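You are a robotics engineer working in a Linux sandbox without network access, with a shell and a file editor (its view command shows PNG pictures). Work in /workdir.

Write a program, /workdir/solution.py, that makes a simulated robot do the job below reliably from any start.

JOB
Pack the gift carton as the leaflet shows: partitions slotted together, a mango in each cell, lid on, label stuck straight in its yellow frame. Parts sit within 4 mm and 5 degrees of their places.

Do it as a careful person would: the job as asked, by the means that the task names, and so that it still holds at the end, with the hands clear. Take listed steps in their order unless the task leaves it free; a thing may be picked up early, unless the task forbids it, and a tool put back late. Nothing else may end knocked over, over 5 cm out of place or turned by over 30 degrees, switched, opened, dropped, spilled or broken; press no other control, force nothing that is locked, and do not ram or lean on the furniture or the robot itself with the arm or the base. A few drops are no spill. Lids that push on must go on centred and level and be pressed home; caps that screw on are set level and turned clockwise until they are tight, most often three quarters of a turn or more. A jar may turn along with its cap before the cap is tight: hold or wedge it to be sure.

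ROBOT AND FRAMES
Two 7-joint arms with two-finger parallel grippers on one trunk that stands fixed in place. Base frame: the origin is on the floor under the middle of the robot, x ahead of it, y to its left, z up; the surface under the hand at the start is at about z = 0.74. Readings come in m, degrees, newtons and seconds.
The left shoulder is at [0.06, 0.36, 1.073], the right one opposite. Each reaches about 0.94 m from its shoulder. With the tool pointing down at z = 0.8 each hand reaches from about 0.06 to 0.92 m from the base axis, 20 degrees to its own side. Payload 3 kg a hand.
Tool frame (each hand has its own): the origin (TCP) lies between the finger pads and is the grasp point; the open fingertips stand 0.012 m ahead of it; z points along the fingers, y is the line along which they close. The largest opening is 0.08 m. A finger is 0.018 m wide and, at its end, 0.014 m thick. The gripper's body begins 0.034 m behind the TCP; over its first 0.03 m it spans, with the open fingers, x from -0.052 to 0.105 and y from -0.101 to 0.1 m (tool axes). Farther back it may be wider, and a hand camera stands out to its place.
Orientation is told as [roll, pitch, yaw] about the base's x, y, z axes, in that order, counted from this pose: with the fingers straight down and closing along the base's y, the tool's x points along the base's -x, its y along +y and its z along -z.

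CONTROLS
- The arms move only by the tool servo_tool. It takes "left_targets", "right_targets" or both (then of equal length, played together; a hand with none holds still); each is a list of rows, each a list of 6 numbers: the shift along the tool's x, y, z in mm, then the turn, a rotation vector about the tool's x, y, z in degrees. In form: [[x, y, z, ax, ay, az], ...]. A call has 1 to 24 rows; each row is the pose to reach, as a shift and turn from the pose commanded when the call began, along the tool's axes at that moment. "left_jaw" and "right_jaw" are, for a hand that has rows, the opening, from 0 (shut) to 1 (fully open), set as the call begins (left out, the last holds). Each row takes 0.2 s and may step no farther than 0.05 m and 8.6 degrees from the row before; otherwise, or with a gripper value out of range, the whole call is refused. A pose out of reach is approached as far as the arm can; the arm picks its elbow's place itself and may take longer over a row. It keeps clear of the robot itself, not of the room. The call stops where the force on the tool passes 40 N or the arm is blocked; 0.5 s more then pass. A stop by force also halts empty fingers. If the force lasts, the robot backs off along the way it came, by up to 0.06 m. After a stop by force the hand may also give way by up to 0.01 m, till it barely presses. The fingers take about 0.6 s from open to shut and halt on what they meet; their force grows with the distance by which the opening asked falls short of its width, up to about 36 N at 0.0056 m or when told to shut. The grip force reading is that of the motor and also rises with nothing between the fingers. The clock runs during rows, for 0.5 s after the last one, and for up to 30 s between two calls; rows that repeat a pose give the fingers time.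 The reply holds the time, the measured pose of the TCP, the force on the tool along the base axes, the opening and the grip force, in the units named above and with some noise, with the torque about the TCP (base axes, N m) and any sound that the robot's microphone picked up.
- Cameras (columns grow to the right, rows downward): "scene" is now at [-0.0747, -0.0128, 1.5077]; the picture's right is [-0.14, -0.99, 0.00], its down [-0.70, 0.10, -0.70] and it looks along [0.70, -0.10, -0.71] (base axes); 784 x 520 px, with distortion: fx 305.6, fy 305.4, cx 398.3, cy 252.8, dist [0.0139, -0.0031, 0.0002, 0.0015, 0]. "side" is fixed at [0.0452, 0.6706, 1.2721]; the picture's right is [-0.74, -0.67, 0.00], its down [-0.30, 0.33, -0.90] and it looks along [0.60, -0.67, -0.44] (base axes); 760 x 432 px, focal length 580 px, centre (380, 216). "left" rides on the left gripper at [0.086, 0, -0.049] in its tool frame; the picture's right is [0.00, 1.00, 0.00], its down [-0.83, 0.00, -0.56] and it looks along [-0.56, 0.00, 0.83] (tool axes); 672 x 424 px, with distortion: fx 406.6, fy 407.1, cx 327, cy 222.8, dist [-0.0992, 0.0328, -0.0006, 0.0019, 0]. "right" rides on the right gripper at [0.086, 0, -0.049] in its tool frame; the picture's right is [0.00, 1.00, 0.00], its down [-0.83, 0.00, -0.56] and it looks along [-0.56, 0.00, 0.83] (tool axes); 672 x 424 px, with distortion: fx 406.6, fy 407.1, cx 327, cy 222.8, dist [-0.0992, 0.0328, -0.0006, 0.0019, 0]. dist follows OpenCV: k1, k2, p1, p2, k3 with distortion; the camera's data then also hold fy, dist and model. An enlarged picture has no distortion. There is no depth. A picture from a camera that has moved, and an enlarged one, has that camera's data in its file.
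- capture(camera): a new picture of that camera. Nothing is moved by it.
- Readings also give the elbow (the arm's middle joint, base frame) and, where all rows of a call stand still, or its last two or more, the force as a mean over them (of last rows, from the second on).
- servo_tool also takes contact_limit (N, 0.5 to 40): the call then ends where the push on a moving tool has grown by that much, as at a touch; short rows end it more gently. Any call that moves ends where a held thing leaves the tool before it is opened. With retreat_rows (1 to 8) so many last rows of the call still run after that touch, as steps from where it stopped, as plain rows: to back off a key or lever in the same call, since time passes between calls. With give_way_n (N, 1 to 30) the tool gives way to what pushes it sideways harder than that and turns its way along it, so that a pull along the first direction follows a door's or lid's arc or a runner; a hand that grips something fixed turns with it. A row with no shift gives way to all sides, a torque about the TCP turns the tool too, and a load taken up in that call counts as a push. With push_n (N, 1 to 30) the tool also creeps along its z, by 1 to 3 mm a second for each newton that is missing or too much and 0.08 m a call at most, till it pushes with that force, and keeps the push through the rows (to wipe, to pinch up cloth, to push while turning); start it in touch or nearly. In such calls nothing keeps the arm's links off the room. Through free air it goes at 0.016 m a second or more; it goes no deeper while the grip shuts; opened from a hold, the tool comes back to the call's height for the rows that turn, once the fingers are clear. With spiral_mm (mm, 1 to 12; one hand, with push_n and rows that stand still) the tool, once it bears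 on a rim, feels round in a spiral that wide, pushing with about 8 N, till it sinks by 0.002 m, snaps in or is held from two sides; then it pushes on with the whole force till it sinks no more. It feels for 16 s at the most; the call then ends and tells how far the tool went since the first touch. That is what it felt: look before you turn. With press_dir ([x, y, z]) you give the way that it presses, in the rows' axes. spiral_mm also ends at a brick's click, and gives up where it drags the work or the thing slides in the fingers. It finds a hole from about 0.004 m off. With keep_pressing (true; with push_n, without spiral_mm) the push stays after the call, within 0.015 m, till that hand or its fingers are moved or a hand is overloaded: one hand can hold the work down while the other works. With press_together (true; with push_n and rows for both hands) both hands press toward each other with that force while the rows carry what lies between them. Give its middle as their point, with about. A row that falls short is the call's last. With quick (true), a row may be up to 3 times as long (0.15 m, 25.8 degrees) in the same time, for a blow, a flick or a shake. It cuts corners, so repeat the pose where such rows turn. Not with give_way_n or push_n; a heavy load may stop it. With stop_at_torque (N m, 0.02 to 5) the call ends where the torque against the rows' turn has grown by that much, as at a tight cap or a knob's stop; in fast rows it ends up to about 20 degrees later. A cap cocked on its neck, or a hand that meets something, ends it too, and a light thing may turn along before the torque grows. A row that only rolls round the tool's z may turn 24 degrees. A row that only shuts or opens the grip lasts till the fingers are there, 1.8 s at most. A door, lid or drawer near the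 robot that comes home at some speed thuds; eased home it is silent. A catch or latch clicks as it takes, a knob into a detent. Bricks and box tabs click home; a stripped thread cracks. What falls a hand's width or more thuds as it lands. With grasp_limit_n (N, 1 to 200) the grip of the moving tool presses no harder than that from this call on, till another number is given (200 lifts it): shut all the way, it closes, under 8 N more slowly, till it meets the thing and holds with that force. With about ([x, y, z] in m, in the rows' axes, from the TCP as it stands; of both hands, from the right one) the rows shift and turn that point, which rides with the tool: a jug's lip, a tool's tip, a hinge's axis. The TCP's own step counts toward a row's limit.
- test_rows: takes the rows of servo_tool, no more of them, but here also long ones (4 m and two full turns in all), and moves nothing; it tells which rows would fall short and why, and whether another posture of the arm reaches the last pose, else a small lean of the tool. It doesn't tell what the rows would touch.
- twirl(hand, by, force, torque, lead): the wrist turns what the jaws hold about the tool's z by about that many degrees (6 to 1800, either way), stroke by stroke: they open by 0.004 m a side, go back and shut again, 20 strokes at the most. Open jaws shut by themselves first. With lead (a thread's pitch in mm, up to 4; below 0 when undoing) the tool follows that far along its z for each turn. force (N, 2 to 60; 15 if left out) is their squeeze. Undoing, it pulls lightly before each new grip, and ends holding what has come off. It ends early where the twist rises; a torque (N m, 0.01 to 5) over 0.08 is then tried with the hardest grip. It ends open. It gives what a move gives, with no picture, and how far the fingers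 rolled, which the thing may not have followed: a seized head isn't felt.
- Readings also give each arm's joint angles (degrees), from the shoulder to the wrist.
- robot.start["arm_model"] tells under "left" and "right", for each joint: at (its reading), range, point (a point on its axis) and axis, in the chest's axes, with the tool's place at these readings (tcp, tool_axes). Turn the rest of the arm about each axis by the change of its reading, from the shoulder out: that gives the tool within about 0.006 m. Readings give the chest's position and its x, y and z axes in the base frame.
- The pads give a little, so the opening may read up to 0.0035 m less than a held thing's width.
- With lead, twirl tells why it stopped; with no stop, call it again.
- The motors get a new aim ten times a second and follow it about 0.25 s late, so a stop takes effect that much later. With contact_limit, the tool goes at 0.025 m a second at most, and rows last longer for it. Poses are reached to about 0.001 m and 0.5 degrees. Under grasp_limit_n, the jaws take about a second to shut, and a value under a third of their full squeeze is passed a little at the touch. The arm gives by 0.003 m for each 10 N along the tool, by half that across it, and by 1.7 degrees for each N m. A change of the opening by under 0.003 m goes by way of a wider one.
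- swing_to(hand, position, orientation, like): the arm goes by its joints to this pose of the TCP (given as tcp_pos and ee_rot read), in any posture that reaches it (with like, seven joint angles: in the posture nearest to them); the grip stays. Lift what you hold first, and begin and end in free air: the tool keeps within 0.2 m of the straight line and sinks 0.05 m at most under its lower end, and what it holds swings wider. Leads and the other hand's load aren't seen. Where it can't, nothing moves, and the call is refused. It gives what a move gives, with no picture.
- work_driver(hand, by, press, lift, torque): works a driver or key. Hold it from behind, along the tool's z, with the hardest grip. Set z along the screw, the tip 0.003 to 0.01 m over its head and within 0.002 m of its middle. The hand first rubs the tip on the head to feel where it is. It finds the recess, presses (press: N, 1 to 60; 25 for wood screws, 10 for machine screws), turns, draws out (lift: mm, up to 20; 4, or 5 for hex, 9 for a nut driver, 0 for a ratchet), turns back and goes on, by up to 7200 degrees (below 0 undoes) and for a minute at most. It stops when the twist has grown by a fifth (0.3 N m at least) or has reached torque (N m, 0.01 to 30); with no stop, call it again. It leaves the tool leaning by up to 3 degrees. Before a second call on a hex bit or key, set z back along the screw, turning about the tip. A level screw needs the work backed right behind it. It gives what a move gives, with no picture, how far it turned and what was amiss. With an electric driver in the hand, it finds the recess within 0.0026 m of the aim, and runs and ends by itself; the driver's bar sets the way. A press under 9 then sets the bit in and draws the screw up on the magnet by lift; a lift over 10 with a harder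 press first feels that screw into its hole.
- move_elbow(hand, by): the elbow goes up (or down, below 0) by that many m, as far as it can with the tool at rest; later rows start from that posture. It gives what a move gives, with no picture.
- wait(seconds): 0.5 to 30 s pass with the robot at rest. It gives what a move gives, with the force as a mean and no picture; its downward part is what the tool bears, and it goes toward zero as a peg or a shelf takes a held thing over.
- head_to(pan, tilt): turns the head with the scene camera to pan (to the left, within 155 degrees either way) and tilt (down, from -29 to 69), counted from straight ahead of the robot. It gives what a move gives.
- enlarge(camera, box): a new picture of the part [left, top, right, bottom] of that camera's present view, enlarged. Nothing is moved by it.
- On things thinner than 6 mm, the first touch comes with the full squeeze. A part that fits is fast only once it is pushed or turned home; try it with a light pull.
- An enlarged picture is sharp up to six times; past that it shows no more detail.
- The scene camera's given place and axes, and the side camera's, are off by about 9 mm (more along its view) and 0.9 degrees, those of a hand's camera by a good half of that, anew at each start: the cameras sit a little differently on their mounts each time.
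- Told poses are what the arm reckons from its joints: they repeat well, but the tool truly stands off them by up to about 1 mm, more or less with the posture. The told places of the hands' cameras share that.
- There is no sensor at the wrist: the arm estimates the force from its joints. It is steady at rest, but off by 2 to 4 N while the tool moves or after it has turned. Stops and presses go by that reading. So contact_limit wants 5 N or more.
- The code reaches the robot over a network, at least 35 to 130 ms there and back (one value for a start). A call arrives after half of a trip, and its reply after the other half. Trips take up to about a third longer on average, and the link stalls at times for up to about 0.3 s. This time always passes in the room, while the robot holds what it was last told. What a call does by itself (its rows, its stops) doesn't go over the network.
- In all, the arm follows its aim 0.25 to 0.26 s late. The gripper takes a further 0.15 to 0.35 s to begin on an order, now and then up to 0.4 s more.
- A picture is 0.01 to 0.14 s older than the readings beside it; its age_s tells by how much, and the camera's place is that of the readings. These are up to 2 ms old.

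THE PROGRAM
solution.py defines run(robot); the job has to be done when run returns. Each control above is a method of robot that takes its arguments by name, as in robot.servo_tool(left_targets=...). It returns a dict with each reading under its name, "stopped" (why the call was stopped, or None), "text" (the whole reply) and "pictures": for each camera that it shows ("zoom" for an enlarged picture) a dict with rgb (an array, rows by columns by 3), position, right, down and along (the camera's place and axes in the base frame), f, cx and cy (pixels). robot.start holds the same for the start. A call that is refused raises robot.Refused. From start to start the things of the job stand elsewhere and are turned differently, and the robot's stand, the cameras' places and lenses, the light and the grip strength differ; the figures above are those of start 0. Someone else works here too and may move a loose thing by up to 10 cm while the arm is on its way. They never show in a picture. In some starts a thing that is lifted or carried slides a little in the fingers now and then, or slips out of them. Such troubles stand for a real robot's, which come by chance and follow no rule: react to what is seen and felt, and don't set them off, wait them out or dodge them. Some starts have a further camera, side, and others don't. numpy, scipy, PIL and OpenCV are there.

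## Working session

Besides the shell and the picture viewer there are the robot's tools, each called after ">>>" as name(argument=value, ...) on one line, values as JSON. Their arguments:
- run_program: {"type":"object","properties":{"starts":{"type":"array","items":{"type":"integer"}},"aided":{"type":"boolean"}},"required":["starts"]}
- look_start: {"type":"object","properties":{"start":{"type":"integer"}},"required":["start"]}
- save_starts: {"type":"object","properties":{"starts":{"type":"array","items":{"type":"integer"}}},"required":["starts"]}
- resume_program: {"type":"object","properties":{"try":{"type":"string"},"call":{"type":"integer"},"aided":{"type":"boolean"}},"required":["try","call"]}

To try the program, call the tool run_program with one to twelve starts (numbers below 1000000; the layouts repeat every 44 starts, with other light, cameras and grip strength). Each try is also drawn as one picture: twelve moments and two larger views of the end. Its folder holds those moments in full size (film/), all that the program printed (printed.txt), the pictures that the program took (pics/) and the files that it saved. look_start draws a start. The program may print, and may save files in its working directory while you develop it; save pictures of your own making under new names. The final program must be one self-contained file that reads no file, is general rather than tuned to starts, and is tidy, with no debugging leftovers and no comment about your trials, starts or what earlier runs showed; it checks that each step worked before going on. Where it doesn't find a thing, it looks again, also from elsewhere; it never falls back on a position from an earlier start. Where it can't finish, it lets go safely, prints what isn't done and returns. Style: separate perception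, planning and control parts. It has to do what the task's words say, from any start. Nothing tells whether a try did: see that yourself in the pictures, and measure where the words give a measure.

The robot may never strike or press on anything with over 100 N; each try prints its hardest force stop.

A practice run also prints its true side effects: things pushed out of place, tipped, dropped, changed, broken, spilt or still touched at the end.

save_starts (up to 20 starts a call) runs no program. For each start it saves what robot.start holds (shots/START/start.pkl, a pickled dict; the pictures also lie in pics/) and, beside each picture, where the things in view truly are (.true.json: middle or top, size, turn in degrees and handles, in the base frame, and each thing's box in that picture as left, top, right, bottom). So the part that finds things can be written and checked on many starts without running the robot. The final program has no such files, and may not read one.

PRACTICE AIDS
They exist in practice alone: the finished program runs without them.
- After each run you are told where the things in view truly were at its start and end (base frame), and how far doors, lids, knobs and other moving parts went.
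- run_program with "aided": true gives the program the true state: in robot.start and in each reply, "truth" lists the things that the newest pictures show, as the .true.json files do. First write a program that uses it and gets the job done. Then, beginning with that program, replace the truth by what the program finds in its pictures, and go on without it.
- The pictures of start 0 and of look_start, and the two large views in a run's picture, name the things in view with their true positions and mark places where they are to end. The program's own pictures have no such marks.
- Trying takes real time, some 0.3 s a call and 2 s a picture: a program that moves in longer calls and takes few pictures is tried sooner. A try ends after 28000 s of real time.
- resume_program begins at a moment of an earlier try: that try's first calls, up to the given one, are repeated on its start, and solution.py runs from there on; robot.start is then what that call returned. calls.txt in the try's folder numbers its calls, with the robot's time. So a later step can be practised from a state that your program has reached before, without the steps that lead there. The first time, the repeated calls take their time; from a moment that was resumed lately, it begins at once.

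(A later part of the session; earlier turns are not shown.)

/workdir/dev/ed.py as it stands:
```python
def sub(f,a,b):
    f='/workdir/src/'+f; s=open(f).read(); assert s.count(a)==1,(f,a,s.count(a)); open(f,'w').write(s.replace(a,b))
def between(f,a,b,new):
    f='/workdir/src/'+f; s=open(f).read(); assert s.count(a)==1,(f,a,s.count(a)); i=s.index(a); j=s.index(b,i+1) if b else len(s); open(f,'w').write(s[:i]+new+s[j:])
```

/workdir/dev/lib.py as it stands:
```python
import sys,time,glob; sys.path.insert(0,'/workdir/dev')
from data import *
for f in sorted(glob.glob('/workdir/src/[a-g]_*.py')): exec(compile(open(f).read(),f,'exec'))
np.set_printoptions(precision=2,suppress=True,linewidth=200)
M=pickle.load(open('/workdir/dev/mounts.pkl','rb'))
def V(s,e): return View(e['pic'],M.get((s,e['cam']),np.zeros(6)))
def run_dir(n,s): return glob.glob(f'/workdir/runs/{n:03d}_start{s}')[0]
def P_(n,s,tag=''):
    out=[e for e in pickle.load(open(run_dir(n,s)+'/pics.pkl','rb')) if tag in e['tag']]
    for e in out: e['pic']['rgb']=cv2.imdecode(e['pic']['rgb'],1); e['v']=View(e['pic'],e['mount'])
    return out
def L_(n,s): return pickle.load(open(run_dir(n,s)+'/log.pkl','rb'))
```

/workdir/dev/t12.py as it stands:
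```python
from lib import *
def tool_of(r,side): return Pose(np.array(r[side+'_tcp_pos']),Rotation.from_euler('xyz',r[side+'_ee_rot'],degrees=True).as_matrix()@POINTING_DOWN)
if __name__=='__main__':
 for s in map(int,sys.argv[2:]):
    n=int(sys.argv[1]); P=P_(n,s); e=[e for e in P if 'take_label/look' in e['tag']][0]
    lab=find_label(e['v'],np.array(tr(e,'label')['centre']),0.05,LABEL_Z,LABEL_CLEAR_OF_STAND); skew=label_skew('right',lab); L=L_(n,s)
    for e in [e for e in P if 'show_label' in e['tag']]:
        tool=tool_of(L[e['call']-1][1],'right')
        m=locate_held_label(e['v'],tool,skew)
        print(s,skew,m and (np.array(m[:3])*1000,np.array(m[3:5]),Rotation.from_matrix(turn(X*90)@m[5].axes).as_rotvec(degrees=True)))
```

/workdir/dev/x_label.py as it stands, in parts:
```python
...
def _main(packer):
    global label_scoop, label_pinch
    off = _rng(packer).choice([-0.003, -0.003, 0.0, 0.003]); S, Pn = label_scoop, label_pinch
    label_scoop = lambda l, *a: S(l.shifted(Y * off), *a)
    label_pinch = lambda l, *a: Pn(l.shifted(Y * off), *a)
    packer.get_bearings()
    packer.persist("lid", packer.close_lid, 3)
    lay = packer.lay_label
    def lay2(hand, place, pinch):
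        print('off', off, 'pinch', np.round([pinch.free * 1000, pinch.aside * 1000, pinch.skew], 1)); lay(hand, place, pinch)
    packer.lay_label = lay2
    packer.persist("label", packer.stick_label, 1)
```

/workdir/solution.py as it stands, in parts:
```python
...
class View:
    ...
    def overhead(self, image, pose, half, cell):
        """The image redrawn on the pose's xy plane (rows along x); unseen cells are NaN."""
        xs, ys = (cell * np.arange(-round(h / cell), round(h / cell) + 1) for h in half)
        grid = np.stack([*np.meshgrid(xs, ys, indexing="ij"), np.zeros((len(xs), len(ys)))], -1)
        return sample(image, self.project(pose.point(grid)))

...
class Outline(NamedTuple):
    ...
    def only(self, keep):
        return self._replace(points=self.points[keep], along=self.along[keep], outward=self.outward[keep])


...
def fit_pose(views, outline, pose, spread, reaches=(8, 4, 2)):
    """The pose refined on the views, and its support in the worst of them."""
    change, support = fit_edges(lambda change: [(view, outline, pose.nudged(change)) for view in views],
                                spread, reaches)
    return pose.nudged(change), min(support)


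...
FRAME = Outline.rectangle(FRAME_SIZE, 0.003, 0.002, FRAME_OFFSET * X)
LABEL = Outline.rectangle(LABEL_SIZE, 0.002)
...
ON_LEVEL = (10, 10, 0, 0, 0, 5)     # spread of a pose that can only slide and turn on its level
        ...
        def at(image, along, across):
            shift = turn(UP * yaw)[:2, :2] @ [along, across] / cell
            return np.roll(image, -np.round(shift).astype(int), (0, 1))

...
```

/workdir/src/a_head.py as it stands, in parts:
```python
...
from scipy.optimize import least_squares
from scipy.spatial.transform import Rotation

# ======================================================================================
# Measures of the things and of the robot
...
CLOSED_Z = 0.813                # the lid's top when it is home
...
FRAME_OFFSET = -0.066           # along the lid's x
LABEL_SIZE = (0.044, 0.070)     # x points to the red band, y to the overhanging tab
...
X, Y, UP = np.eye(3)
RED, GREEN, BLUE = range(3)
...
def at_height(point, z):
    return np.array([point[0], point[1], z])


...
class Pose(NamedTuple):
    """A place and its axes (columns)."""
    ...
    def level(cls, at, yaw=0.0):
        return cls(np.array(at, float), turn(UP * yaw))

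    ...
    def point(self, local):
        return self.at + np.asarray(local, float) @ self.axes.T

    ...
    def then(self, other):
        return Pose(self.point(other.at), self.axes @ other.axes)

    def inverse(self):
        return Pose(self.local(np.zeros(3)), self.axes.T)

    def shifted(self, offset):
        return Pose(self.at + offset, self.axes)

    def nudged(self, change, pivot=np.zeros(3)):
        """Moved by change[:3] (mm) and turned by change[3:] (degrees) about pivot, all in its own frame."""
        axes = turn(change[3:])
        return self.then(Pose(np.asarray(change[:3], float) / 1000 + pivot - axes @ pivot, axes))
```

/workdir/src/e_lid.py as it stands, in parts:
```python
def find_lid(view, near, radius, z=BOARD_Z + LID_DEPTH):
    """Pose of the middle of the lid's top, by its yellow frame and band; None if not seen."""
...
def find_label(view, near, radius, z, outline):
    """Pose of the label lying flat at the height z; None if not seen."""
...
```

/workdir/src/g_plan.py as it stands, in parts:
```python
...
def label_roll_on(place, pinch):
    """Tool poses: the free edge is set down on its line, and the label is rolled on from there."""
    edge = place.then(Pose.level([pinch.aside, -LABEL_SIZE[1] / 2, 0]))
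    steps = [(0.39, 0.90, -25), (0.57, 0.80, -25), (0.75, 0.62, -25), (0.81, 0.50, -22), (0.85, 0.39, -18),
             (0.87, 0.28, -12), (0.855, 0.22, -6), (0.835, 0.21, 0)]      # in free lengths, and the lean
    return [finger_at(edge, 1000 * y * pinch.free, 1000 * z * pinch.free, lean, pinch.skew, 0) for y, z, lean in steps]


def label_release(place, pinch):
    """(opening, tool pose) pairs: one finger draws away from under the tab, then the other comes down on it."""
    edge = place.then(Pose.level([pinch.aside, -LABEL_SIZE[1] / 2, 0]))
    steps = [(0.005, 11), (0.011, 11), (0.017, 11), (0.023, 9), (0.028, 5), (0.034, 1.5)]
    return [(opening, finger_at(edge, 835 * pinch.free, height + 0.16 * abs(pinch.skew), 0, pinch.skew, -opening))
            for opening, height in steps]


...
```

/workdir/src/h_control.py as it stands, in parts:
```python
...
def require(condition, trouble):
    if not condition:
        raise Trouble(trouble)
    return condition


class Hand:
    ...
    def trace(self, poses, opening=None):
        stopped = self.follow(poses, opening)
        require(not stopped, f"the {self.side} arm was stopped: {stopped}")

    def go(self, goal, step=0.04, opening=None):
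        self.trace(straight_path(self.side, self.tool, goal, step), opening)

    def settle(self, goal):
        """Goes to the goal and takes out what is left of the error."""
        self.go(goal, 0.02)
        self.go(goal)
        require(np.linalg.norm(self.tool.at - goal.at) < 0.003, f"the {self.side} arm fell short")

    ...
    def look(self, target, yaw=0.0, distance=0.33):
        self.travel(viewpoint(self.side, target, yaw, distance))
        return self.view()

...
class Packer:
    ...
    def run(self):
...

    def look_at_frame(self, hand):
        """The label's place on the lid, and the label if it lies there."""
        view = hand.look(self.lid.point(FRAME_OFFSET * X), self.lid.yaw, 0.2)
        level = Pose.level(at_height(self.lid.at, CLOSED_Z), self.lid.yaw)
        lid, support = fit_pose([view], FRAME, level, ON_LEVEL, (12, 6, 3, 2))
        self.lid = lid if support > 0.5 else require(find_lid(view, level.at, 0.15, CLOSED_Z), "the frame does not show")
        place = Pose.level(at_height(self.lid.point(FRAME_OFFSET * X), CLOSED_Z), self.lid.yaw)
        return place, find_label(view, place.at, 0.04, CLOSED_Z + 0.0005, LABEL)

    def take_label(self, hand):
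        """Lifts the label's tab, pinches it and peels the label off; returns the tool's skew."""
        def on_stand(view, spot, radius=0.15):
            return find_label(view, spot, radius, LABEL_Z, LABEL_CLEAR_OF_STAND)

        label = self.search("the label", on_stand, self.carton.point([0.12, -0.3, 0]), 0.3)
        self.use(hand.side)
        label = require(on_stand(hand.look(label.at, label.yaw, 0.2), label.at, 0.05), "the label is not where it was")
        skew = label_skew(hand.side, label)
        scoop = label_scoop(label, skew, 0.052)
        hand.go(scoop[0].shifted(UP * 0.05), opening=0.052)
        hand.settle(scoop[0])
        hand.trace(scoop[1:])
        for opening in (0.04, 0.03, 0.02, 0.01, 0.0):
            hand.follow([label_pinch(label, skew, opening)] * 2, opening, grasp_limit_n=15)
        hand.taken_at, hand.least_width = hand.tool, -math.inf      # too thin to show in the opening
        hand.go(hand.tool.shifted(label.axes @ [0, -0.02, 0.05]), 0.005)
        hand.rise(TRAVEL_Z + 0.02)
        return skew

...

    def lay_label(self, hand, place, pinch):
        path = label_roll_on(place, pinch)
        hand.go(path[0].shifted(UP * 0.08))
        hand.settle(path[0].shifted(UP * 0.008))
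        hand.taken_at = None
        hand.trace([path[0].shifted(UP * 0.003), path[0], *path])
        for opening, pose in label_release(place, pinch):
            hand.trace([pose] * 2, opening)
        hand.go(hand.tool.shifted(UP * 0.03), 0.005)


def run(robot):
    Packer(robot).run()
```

>>> run_program(starts=[27,34,30,24,35,36,29,26], aided=true)

```text
start 27: the program ran to its end; ended at 193 s after 115 calls; force stops 0; side effects: none; picture: runs/031_start27/film.png
truly, at the start (base frame, m): two-slot partition middle [0.645, 0.105, 0.774], turned 0.0 degrees; one-slot partition middle [0.645, 0.14, 0.774], turned 0.0 degrees; one-slot partition middle [0.645, 0.175, 0.774], turned 0.0 degrees; gift mango middle [0.535, 0.245, 0.773], turned 2.0 degrees; gift mango middle [0.536, 0.344, 0.773], turned 175.0 degrees; gift mango middle [0.65, 0.252, 0.772], turned -4.0 degrees; gift mango middle [0.653, 0.335, 0.773], turned 1.0 degrees; gift mango middle [0.771, 0.254, 0.773], turned -178.0 degrees; gift mango middle [0.77, 0.335, 0.773], turned -4.0 degrees; carton lid middle [0.6, -0.426, 0.774], turned 63.0 degrees; class label middle [0.797, -0.36, 0.808], turned -90.0 degrees; gift carton middle [0.645, -0.06, 0.779], turned -90.0 degrees; gift carton board middle [0.645, -0.06, 0.774], turned -90.0 degrees; folded orange t-shirt middle [0.644, 0.557, 0.769], turned -89.0 degrees; folded orange t-shirt middle [0.638, 0.563, 0.75], turned -91.0 degrees
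truly, at the end (base frame, m): two-slot partition middle [0.645, 0.105, 0.774], turned 0.0 degrees; one-slot partition middle [0.645, 0.14, 0.774], turned 0.0 degrees; one-slot partition middle [0.645, 0.175, 0.774], turned 0.0 degrees; gift mango middle [0.535, 0.245, 0.773], turned 2.0 degrees; gift mango middle [0.536, 0.344, 0.773], turned 175.0 degrees; gift mango middle [0.65, 0.252, 0.772], turned -4.0 degrees; gift mango middle [0.653, 0.335, 0.773], turned 1.0 degrees; gift mango middle [0.771, 0.254, 0.773], turned -178.0 degrees; gift mango middle [0.77, 0.335, 0.773], turned -4.0 degrees; carton lid middle [0.646, -0.062, 0.81], turned -90.0 degrees; class label middle [0.578, -0.067, 0.813], turned -92.0 degrees; gift carton middle [0.645, -0.062, 0.779], turned -90.0 degrees; gift carton board middle [0.645, -0.06, 0.774], turned -90.0 degrees; folded orange t-shirt middle [0.644, 0.557, 0.769], turned -89.0 degrees; folded orange t-shirt middle [0.638, 0.563, 0.75], turned -91.0 degrees; gift carton leaflet middle [0.935, -0.06, 0.873], turned -90.0 degrees
off -0.003 pinch [50.9  1.3  4.8]
The label is 5.1 mm and 1.6 degrees off its place.
label: it is not straight in its frame

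start 34: the program ran to its end; ended at 182 s after 113 calls; force stops 0; side effects: none; picture: runs/031_start34/film.png
truly, at the start (base frame, m): two-slot partition middle [0.645, 0.105, 0.774], turned 0.0 degrees; one-slot partition middle [0.645, 0.14, 0.774], turned 0.0 degrees; one-slot partition middle [0.645, 0.175, 0.774], turned 0.0 degrees; gift mango middle [0.535, 0.245, 0.773], turned 2.0 degrees; gift mango middle [0.536, 0.344, 0.773], turned 175.0 degrees; gift mango middle [0.65, 0.252, 0.772], turned -4.0 degrees; gift mango middle [0.653, 0.335, 0.773], turned 1.0 degrees; gift mango middle [0.771, 0.254, 0.773], turned -178.0 degrees; gift mango middle [0.77, 0.335, 0.773], turned -4.0 degrees; carton lid middle [0.564, -0.446, 0.773], turned 22.0 degrees; class label middle [0.797, -0.36, 0.808], turned -90.0 degrees; gift carton middle [0.645, -0.06, 0.779], turned -90.0 degrees; gift carton board middle [0.645, -0.06, 0.774], turned -90.0 degrees; folded orange t-shirt middle [0.644, 0.557, 0.769], turned -89.0 degrees; folded orange t-shirt middle [0.638, 0.563, 0.75], turned -91.0 degrees
truly, at the end (base frame, m): two-slot partition middle [0.645, 0.105, 0.774], turned 0.0 degrees; one-slot partition middle [0.645, 0.14, 0.774], turned 0.0 degrees; one-slot partition middle [0.645, 0.175, 0.774], turned 0.0 degrees; gift mango middle [0.535, 0.245, 0.773], turned 2.0 degrees; gift mango middle [0.536, 0.344, 0.773], turned 175.0 degrees; gift mango middle [0.65, 0.252, 0.772], turned -4.0 degrees; gift mango middle [0.653, 0.335, 0.773], turned 1.0 degrees; gift mango middle [0.771, 0.254, 0.773], turned -178.0 degrees; gift mango middle [0.77, 0.335, 0.773], turned -4.0 degrees; carton lid middle [0.646, -0.057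, 0.81], turned -90.0 degrees; class label middle [0.576, -0.056, 0.813], turned -90.0 degrees; gift carton middle [0.644, -0.059, 0.779], turned -90.0 degrees; gift carton board middle [0.645, -0.06, 0.774], turned -90.0 degrees; folded orange t-shirt middle [0.644, 0.557, 0.769], turned -89.0 degrees; folded orange t-shirt middle [0.638, 0.563, 0.75], turned -91.0 degrees; gift carton leaflet middle [0.941, -0.063, 0.873], turned -91.0 degrees
off 0.0 pinch [55.4 -0.6  1.3]
The label is 3.3 mm and 0.3 degrees off its place.

start 30: the program ran to its end; ended at 193 s after 113 calls; force stops 0; side effects: none; picture: runs/031_start30/film.png
truly, at the start (base frame, m): two-slot partition middle [0.695, 0.055, 0.774], turned 0.0 degrees; one-slot partition middle [0.695, 0.09, 0.774], turned 0.0 degrees; one-slot partition middle [0.695, 0.125, 0.774], turned 0.0 degrees; gift mango middle [0.585, 0.195, 0.773], turned 2.0 degrees; gift mango middle [0.586, 0.294, 0.773], turned 175.0 degrees; gift mango middle [0.7, 0.202, 0.772], turned -4.0 degrees; gift mango middle [0.703, 0.285, 0.773], turned 1.0 degrees; gift mango middle [0.821, 0.204, 0.773], turned -178.0 degrees; gift mango middle [0.82, 0.285, 0.773], turned -4.0 degrees; carton lid middle [0.637, -0.456, 0.774], turned 10.0 degrees; class label middle [0.847, -0.41, 0.808], turned -90.0 degrees; gift carton middle [0.695, -0.11, 0.779], turned -90.0 degrees; gift carton board middle [0.695, -0.11, 0.774], turned -90.0 degrees; folded orange t-shirt middle [0.694, 0.507, 0.769], turned -89.0 degrees; folded orange t-shirt middle [0.688, 0.513, 0.75], turned -91.0 degrees; gift carton leaflet middle [0.988, -0.171, 0.873], turned -91.0 degrees
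truly, at the end (base frame, m): two-slot partition middle [0.695, 0.055, 0.774], turned 0.0 degrees; one-slot partition middle [0.695, 0.09, 0.774], turned 0.0 degrees; one-slot partition middle [0.695, 0.125, 0.774], turned 0.0 degrees; gift mango middle [0.585, 0.195, 0.773], turned 2.0 degrees; gift mango middle [0.586, 0.294, 0.773], turned 175.0 degrees; gift mango middle [0.7, 0.202, 0.772], turned -4.0 degrees; gift mango middle [0.703, 0.285, 0.773], turned 1.0 degrees; gift mango middle [0.821, 0.204, 0.773], turned -178.0 degrees; gift mango middle [0.82, 0.285, 0.773], turned -4.0 degrees; carton lid middle [0.695, -0.109, 0.81], turned -90.0 degrees; class label middle [0.628, -0.114, 0.813], turned -92.0 degrees; gift carton middle [0.695, -0.11, 0.779], turned -90.0 degrees; gift carton board middle [0.695, -0.11, 0.774], turned -90.0 degrees; folded orange t-shirt middle [0.694, 0.507, 0.769], turned -89.0 degrees; folded orange t-shirt middle [0.688, 0.513, 0.75], turned -91.0 degrees; gift carton leaflet middle [0.988, -0.171, 0.873], turned -91.0 degrees
off -0.003 pinch [49.9  0.1  3.6]
The label is 5.1 mm and 1.8 degrees off its place.
label: it is not straight in its frame

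start 24: the program ran to its end; ended at 187 s after 113 calls; force stops 0; side effects: none; picture: runs/031_start24/film.png
truly, at the start (base frame, m): two-slot partition middle [0.695, 0.205, 0.774], turned 0.0 degrees; one-slot partition middle [0.695, 0.24, 0.774], turned 0.0 degrees; one-slot partition middle [0.695, 0.275, 0.774], turned 0.0 degrees; gift mango middle [0.585, 0.345, 0.773], turned 2.0 degrees; gift mango middle [0.586, 0.444, 0.773], turned 175.0 degrees; gift mango middle [0.7, 0.352, 0.772], turned -4.0 degrees; gift mango middle [0.703, 0.435, 0.773], turned 1.0 degrees; gift mango middle [0.821, 0.355, 0.773], turned -178.0 degrees; gift mango middle [0.82, 0.436, 0.773], turned -4.0 degrees; carton lid middle [0.603, -0.346, 0.773], turned -87.0 degrees; class label middle [0.847, -0.26, 0.808], turned -90.0 degrees; gift carton middle [0.695, 0.04, 0.779], turned -90.0 degrees; gift carton board middle [0.695, 0.04, 0.774], turned -90.0 degrees
truly, at the end (base frame, m): two-slot partition middle [0.695, 0.205, 0.774], turned 0.0 degrees; one-slot partition middle [0.695, 0.24, 0.774], turned 0.0 degrees; one-slot partition middle [0.695, 0.275, 0.774], turned 0.0 degrees; gift mango middle [0.585, 0.345, 0.773], turned 2.0 degrees; gift mango middle [0.586, 0.444, 0.773], turned 175.0 degrees; gift mango middle [0.7, 0.352, 0.772], turned -4.0 degrees; gift mango middle [0.703, 0.435, 0.773], turned 1.0 degrees; gift mango middle [0.821, 0.355, 0.773], turned -178.0 degrees; gift mango middle [0.82, 0.436, 0.773], turned -4.0 degrees; carton lid middle [0.695, 0.041, 0.81], turned -90.0 degrees; class label middle [0.629, 0.04, 0.813], turned -90.0 degrees; gift carton middle [0.695, 0.04, 0.779], turned -90.0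 degrees; gift carton board middle [0.695, 0.04, 0.774], turned -90.0 degrees; gift carton leaflet middle [0.991, -0.016, 0.873], turned -91.0 degrees; folded orange t-shirt middle [0.693, 0.658, 0.769], turned -89.0 degrees; folded orange t-shirt middle [0.687, 0.663, 0.75], turned -91.0 degrees
off -0.003 pinch [50.4  0.4 15. ]
The label is 1.7 mm and 0.4 degrees off its place.

start 35: the program ran to its end; ended at 179 s after 113 calls; force stops 0; side effects: none; picture: runs/031_start35/film.png
truly, at the start (base frame, m): two-slot partition middle [0.645, 0.105, 0.774], turned 0.0 degrees; one-slot partition middle [0.645, 0.14, 0.774], turned 0.0 degrees; one-slot partition middle [0.645, 0.175, 0.774], turned 0.0 degrees; gift mango middle [0.535, 0.245, 0.773], turned 2.0 degrees; gift mango middle [0.536, 0.344, 0.773], turned 175.0 degrees; gift mango middle [0.65, 0.252, 0.772], turned -4.0 degrees; gift mango middle [0.653, 0.335, 0.773], turned 1.0 degrees; gift mango middle [0.771, 0.254, 0.773], turned -178.0 degrees; gift mango middle [0.77, 0.335, 0.773], turned -4.0 degrees; carton lid middle [0.544, -0.424, 0.773], turned 9.0 degrees; class label middle [0.797, -0.36, 0.808], turned -90.0 degrees; gift carton middle [0.645, -0.06, 0.779], turned -90.0 degrees; gift carton board middle [0.645, -0.06, 0.774], turned -90.0 degrees; folded orange t-shirt middle [0.644, 0.557, 0.769], turned -89.0 degrees; folded orange t-shirt middle [0.638, 0.563, 0.75], turned -91.0 degrees
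truly, at the end (base frame, m): two-slot partition middle [0.645, 0.105, 0.774], turned 0.0 degrees; one-slot partition middle [0.645, 0.14, 0.774], turned 0.0 degrees; one-slot partition middle [0.645, 0.175, 0.774], turned 0.0 degrees; gift mango middle [0.535, 0.245, 0.773], turned 2.0 degrees; gift mango middle [0.536, 0.344, 0.773], turned 175.0 degrees; gift mango middle [0.65, 0.252, 0.772], turned -4.0 degrees; gift mango middle [0.653, 0.335, 0.773], turned 1.0 degrees; gift mango middle [0.771, 0.254, 0.773], turned -178.0 degrees; gift mango middle [0.77, 0.335, 0.773], turned -4.0 degrees; carton lid middle [0.644, -0.058, 0.81], turned -90.0 degrees; class label middle [0.577, -0.064, 0.813], turned -90.0 degrees; gift carton middle [0.644, -0.06, 0.779], turned -90.0 degrees; gift carton board middle [0.645, -0.06, 0.774], turned -90.0 degrees; folded orange t-shirt middle [0.644, 0.557, 0.769], turned -89.0 degrees; folded orange t-shirt middle [0.638, 0.563, 0.75], turned -91.0 degrees; gift carton leaflet middle [0.935, -0.06, 0.873], turned -90.0 degrees
off -0.003 pinch [47.3 -0.1  0.6]
The label is 6.5 mm and 0.1 degrees off its place.
label: it is not straight in its frame

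start 36: the program ran to its end; ended at 179 s after 113 calls; force stops 0; side effects: none; picture: runs/031_start36/film.png
truly, at the start (base frame, m): two-slot partition middle [0.645, 0.205, 0.774], turned 0.0 degrees; one-slot partition middle [0.645, 0.24, 0.774], turned 0.0 degrees; one-slot partition middle [0.645, 0.275, 0.774], turned 0.0 degrees; gift mango middle [0.535, 0.345, 0.773], turned 2.0 degrees; gift mango middle [0.536, 0.444, 0.773], turned 175.0 degrees; gift mango middle [0.65, 0.352, 0.772], turned -4.0 degrees; gift mango middle [0.653, 0.435, 0.773], turned 1.0 degrees; gift mango middle [0.771, 0.355, 0.773], turned -178.0 degrees; gift mango middle [0.77, 0.436, 0.773], turned -4.0 degrees; carton lid middle [0.631, -0.346, 0.774], turned -87.0 degrees; class label middle [0.797, -0.26, 0.808], turned -90.0 degrees; gift carton middle [0.645, 0.04, 0.779], turned -90.0 degrees; gift carton board middle [0.645, 0.04, 0.774], turned -90.0 degrees; folded orange t-shirt middle [0.643, 0.658, 0.769], turned -89.0 degrees; folded orange t-shirt middle [0.637, 0.663, 0.75], turned -91.0 degrees
truly, at the end (base frame, m): two-slot partition middle [0.645, 0.205, 0.774], turned 0.0 degrees; one-slot partition middle [0.645, 0.24, 0.774], turned 0.0 degrees; one-slot partition middle [0.645, 0.275, 0.774], turned 0.0 degrees; gift mango middle [0.535, 0.345, 0.773], turned 2.0 degrees; gift mango middle [0.536, 0.444, 0.773], turned 175.0 degrees; gift mango middle [0.65, 0.352, 0.772], turned -4.0 degrees; gift mango middle [0.653, 0.435, 0.773], turned 1.0 degrees; gift mango middle [0.771, 0.355, 0.773], turned -178.0 degrees; gift mango middle [0.77, 0.436, 0.773], turned -4.0 degrees; carton lid middle [0.646, 0.043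, 0.81], turned -90.0 degrees; class label middle [0.581, 0.042, 0.813], turned -92.0 degrees; gift carton middle [0.645, 0.042, 0.779], turned -90.0 degrees; gift carton board middle [0.645, 0.04, 0.774], turned -90.0 degrees; folded orange t-shirt middle [0.643, 0.658, 0.769], turned -89.0 degrees; gift carton leaflet middle [0.937, 0.051, 0.873], turned -90.0 degrees; folded orange t-shirt middle [0.637, 0.663, 0.75], turned -91.0 degrees
off -0.003 pinch [46.6  0.7  3. ]
The label is 1.9 mm and 1.9 degrees off its place.

start 29: the program ran to its end; ended at 187 s after 115 calls; force stops 0; side effects: none; picture: runs/031_start29/film.png
truly, at the start (base frame, m): two-slot partition middle [0.695, 0.205, 0.774], turned 0.0 degrees; one-slot partition middle [0.695, 0.24, 0.774], turned 0.0 degrees; one-slot partition middle [0.695, 0.275, 0.774], turned 0.0 degrees; gift mango middle [0.585, 0.345, 0.773], turned 2.0 degrees; gift mango middle [0.586, 0.444, 0.773], turned 175.0 degrees; gift mango middle [0.7, 0.352, 0.772], turned -4.0 degrees; gift mango middle [0.703, 0.435, 0.773], turned 1.0 degrees; gift mango middle [0.821, 0.354, 0.773], turned -178.0 degrees; gift mango middle [0.82, 0.435, 0.773], turned -4.0 degrees; carton lid middle [0.635, -0.283, 0.774], turned 89.0 degrees; class label middle [0.847, -0.26, 0.808], turned -90.0 degrees; gift carton middle [0.695, 0.04, 0.779], turned -90.0 degrees; gift carton board middle [0.695, 0.04, 0.774], turned -90.0 degrees; folded orange t-shirt middle [0.694, 0.657, 0.769], turned -89.0 degrees; folded orange t-shirt middle [0.688, 0.663, 0.75], turned -91.0 degrees
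truly, at the end (base frame, m): two-slot partition middle [0.695, 0.205, 0.774], turned 0.0 degrees; one-slot partition middle [0.695, 0.24, 0.774], turned 0.0 degrees; one-slot partition middle [0.695, 0.275, 0.774], turned 0.0 degrees; gift mango middle [0.585, 0.345, 0.773], turned 2.0 degrees; gift mango middle [0.586, 0.444, 0.773], turned 175.0 degrees; gift mango middle [0.7, 0.352, 0.772], turned -4.0 degrees; gift mango middle [0.703, 0.435, 0.773], turned 1.0 degrees; gift mango middle [0.821, 0.354, 0.773], turned -178.0 degrees; gift mango middle [0.82, 0.435, 0.773], turned -4.0 degrees; carton lid middle [0.695, 0.042, 0.81], turned -90.0 degrees; class label middle [0.629, 0.04, 0.813], turned -93.0 degrees; gift carton middle [0.695, 0.041, 0.779], turned -90.0 degrees; gift carton board middle [0.695, 0.04, 0.774], turned -90.0 degrees; gift carton leaflet middle [0.985, 0.04, 0.873], turned -90.0 degrees; folded orange t-shirt middle [0.694, 0.657, 0.769], turned -89.0 degrees; folded orange t-shirt middle [0.688, 0.663, 0.75], turned -91.0 degrees
off -0.003 pinch [50.9  0.5 15.6]
The label is 2.8 mm and 3.3 degrees off its place.

start 26: the program ran to its end; ended at 194 s after 113 calls; force stops 0; side effects: none; picture: runs/031_start26/film.png
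truly, at the start (base frame, m): two-slot partition middle [0.695, 0.105, 0.774], turned 0.0 degrees; one-slot partition middle [0.695, 0.14, 0.774], turned 0.0 degrees; one-slot partition middle [0.695, 0.175, 0.774], turned 0.0 degrees; gift mango middle [0.585, 0.245, 0.773], turned 2.0 degrees; gift mango middle [0.586, 0.344, 0.773], turned 175.0 degrees; gift mango middle [0.7, 0.252, 0.772], turned -4.0 degrees; gift mango middle [0.703, 0.335, 0.773], turned 1.0 degrees; gift mango middle [0.821, 0.254, 0.773], turned -178.0 degrees; gift mango middle [0.82, 0.335, 0.773], turned -4.0 degrees; carton lid middle [0.568, -0.407, 0.774], turned -128.0 degrees; class label middle [0.847, -0.36, 0.808], turned -90.0 degrees; gift carton middle [0.695, -0.06, 0.779], turned -90.0 degrees; gift carton board middle [0.695, -0.06, 0.774], turned -90.0 degrees; folded orange t-shirt middle [0.694, 0.557, 0.769], turned -89.0 degrees; folded orange t-shirt middle [0.688, 0.563, 0.75], turned -91.0 degrees; gift carton leaflet middle [0.992, -0.047, 0.873], turned -92.0 degrees
truly, at the end (base frame, m): two-slot partition middle [0.695, 0.105, 0.774], turned 0.0 degrees; one-slot partition middle [0.695, 0.14, 0.774], turned 0.0 degrees; one-slot partition middle [0.695, 0.175, 0.774], turned 0.0 degrees; gift mango middle [0.585, 0.245, 0.773], turned 2.0 degrees; gift mango middle [0.586, 0.344, 0.773], turned 175.0 degrees; gift mango middle [0.7, 0.252, 0.772], turned -4.0 degrees; gift mango middle [0.703, 0.335, 0.773], turned 1.0 degrees; gift mango middle [0.821, 0.254, 0.773], turned -178.0 degrees; gift mango middle [0.82, 0.335, 0.773], turned -4.0 degrees; carton lid middle [0.694, -0.057, 0.81], turned -90.0 degrees; class label middle [0.63, -0.059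, 0.813], turned -91.0 degrees; gift carton middle [0.694, -0.058, 0.779], turned -90.0 degrees; gift carton board middle [0.695, -0.06, 0.774], turned -90.0 degrees; folded orange t-shirt middle [0.694, 0.557, 0.769], turned -89.0 degrees; folded orange t-shirt middle [0.688, 0.563, 0.75], turned -91.0 degrees; gift carton leaflet middle [0.992, -0.047, 0.873], turned -92.0 degrees
off -0.003 pinch [51. -1.  9.]
The label is 2.6 mm and 0.4 degrees off its place.
```

```bash
cd /workdir/dev && python - <<'E'
from t12 import *
for s in (27,34,30,35,36,24,29,26):
    L=L_(31,s); out=[]
    for i,(tag,r) in enumerate(L):
        if 't' in r and ('lay_label' in tag):
            t=[t for t in r['truth'] if 'lid' in t['name']]; l=[t for t in r['truth'] if 'label' in t['name']]
            if not out: c0=np.array(t[0]['centre'])-[.066,0,-.003]
            f=lambda p:'%.0f,%.0f'%tuple((np.array(p)-c0)[:2]*1000)
            out.append(f"[{f(np.array(t[0]['centre'])-[.066,0,0])} L {f(l[0]['centre'])},{(l[0]['centre'][2]-.813)*1000:.0f} T {f(tool_of(r,'right').point([0,0,.012]))}]")
    print(s,*out[2:5],out[6],out[-1])
E
```

```text
27 [0,0 L -1,-23,38 T 1,-17] [0,0 L -2,-16,14 T 1,7] [0,1 L -2,-14,15 T 1,9] [0,1 L -2,-8,13 T 1,15] [0,1 L -1,-4,0 T 1,23]
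34 [0,0 L -1,-20,39 T -0,-12] [1,0 L -2,-11,13 T -1,12] [2,1 L -2,-8,12 T -1,15] [2,1 L -2,-2,9 T -1,20] [2,1 L -2,2,0 T -0,30]
30 [0,0 L 0,-22,39 T 1,-17] [0,-1 L 0,-16,16 T 1,7] [0,2 L -1,-14,16 T 1,8] [0,2 L -1,-8,14 T 1,15] [0,2 L -1,-3,0 T 1,23]
35 [0,0 L -0,-23,37 T -1,-17] [0,-1 L -0,-20,15 T -0,4] [0,1 L -0,-16,16 T -0,7] [0,2 L -1,-10,14 T -1,13] [0,2 L -1,-5,0 T 0,20]
36 [0,0 L -0,-23,37 T 2,-18] [0,-2 L -0,-20,16 T 3,3] [0,-1 L -0,-17,16 T 3,5] [0,1 L -1,-7,17 T 2,11] [0,2 L -0,0,0 T 2,19]
24 [0,0 L 0,-20,38 T 1,-15] [0,-3 L -1,-16,15 T 0,7] [-1,0 L -1,-12,16 T 0,11] [1,0 L 0,-6,14 T 0,15] [1,0 L 0,-2,0 T 0,24]
29 [0,0 L 1,-21,39 T 1,-15] [0,-1 L 0,-15,15 T 1,8] [1,0 L 0,-13,16 T 2,10] [0,0 L 0,-6,13 T 2,17] [0,0 L 0,-2,0 T 2,24]
26 [0,0 L 0,-20,38 T -1,-13] [0,-2 L 1,-16,14 T 0,8] [-2,1 L 0,-11,16 T -1,11] [-1,2 L 1,-5,14 T 0,17] [-1,2 L 1,0,0 T -0,25]
```

```bash
cd /workdir/dev && cat >> ../src/e_lid.py <<'E'


def label_miss(view, lid):
    """The pose, relative to its place, of a label whose free end is down on the lid; None if unclear."""
    cell, half = 0.00025, np.array([0.034, 0.014])
    lid, support = fit_pose([view], FRAME.only(FRAME.points[:, 1] < 0), lid, ON_LEVEL, (24, 12, 6, 3))
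    edge = lid.then(Pose.level([FRAME_OFFSET, -LABEL_SIZE[1] / 2, 0.0005]))
    top = np.nan_to_num(view.overhead(view.rgb, edge, half, cell))[..., BLUE]
    white = ndimage.binary_opening(top > np.mean(np.percentile(top, (20, 97))), np.ones((5, 5)))
    xs, ys = (np.arange(count) * cell - reach for count, reach in zip(white.shape, half))
    rows = white.any(1) & (xs > -0.017) & (xs < 0.006)
    if support < 0.4 or rows.sum() < 60:
        return None
    slope, y, _, _ = theilslopes(ys[np.argmax(white[rows], 1)], xs[rows])
    x = np.median(xs[np.argmax(white[:, (ys > y + 0.001) & (ys < y + 0.005)], 0)]) + LABEL_SIZE[0] / 2
    end = Pose.level([x, y - LABEL_SIZE[1] / 2, 0], math.degrees(math.atan(slope)))
    return end.then(Pose.level(Y * LABEL_SIZE[1] / 2)) if abs(x) < 0.01 and abs(end.yaw) < 10 else None
E
python - <<'E'
from ed import *
sub('a_head.py','from scipy.spatial.transform import Rotation\n','from scipy.spatial.transform import Rotation\nfrom scipy.stats import theilslopes\n')
sub('g_plan.py','(0.39, 0.90, -25), (0.57, 0.80, -25), (0.75, 0.62, -25)','(0.40, 0.94, -25), (0.58, 0.82, -25), (0.76, 0.63, -25)')
between('h_control.py','    def lay_label','def run(robot)','''    def lay_label(self, hand, place, pinch):
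        """Rolls the label on; while its end lands off the line, takes it up again and aims that much aside."""
        hand.go(label_roll_on(place, pinch)[0].shifted(UP * 0.08))
        for tries_left in (2, 1, 0):
            path = label_roll_on(place, pinch)
            hand.settle(path[0].shifted(UP * 0.008))
            hand.trace([path[0].shifted(UP * 0.003), path[0], *path])
            miss = label_miss(hand.view(), self.lid)
            print('miss', miss and (miss.at[:2] * 1000).round(1), miss and round(miss.yaw, 1))
            if not (tries_left and miss) or (np.linalg.norm(miss.at) < 0.002 and abs(miss.yaw) < 2.5):
                break
            hand.trace([*path[::-1], *(path[0].shifted(UP * rise) for rise in (0.004, 0.008, 0.015))])
            last = self.lid
            self.follow_lid(hand.view())
            place = self.lid.then(last.inverse().then(place)).then(miss.inverse())
        hand.taken_at = None
        for opening, pose in label_release(place, pinch):
            hand.trace([pose] * 2, opening)
        hand.go(hand.tool.shifted(UP * 0.03), 0.005)


''')
between('h_control.py','    def look_at_frame','    def take_label','''    def look_at_frame(self, hand):
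        """The label's place on the lid, and the label if it lies there."""
        view = hand.look(self.lid.point(FRAME_OFFSET * X), self.lid.yaw, 0.2)
        self.follow_lid(view)
        place = self.lid.then(Pose.level(FRAME_OFFSET * X))
        return place, find_label(view, place.at, 0.04, CLOSED_Z + 0.0005, LABEL)

    def follow_lid(self, view):
        """Brings the closed lid's pose up to date."""
        lid, support = fit_pose([view], FRAME, level_at(self.lid, CLOSED_Z), ON_LEVEL, (16, 8, 4, 2))
        if support < 0.5:
            lid = require(find_lid(view, self.lid.at, 0.15, CLOSED_Z), "the frame does not show")
        self.lid = level_at(lid, CLOSED_Z)

''')
sub('a_head.py','''        return self.then(Pose(np.asarray(change[:3], float) / 1000 + pivot - axes @ pivot, axes))
''','''        return self.then(Pose(np.asarray(change[:3], float) / 1000 + pivot - axes @ pivot, axes))


def level_at(pose, z):
    return Pose.level(at_height(pose.at, z), pose.yaw)
''')
E
cd .. && sed -i 's/choice(\[-0.003, -0.003, 0.0, 0.003\])/choice([0.003, 0.0, 0.0, -0.003])/' dev/x_label.py && ./build.sh dev dev/x_label.py && sed -i 's/np.linalg.norm(miss.at) < 0.002 and abs(miss.yaw) < 2.5/tries_left < 2 and np.linalg.norm(miss.at) < 0.002 and abs(miss.yaw) < 2.5/' solution.py
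```

```text
1606 solution.py
```

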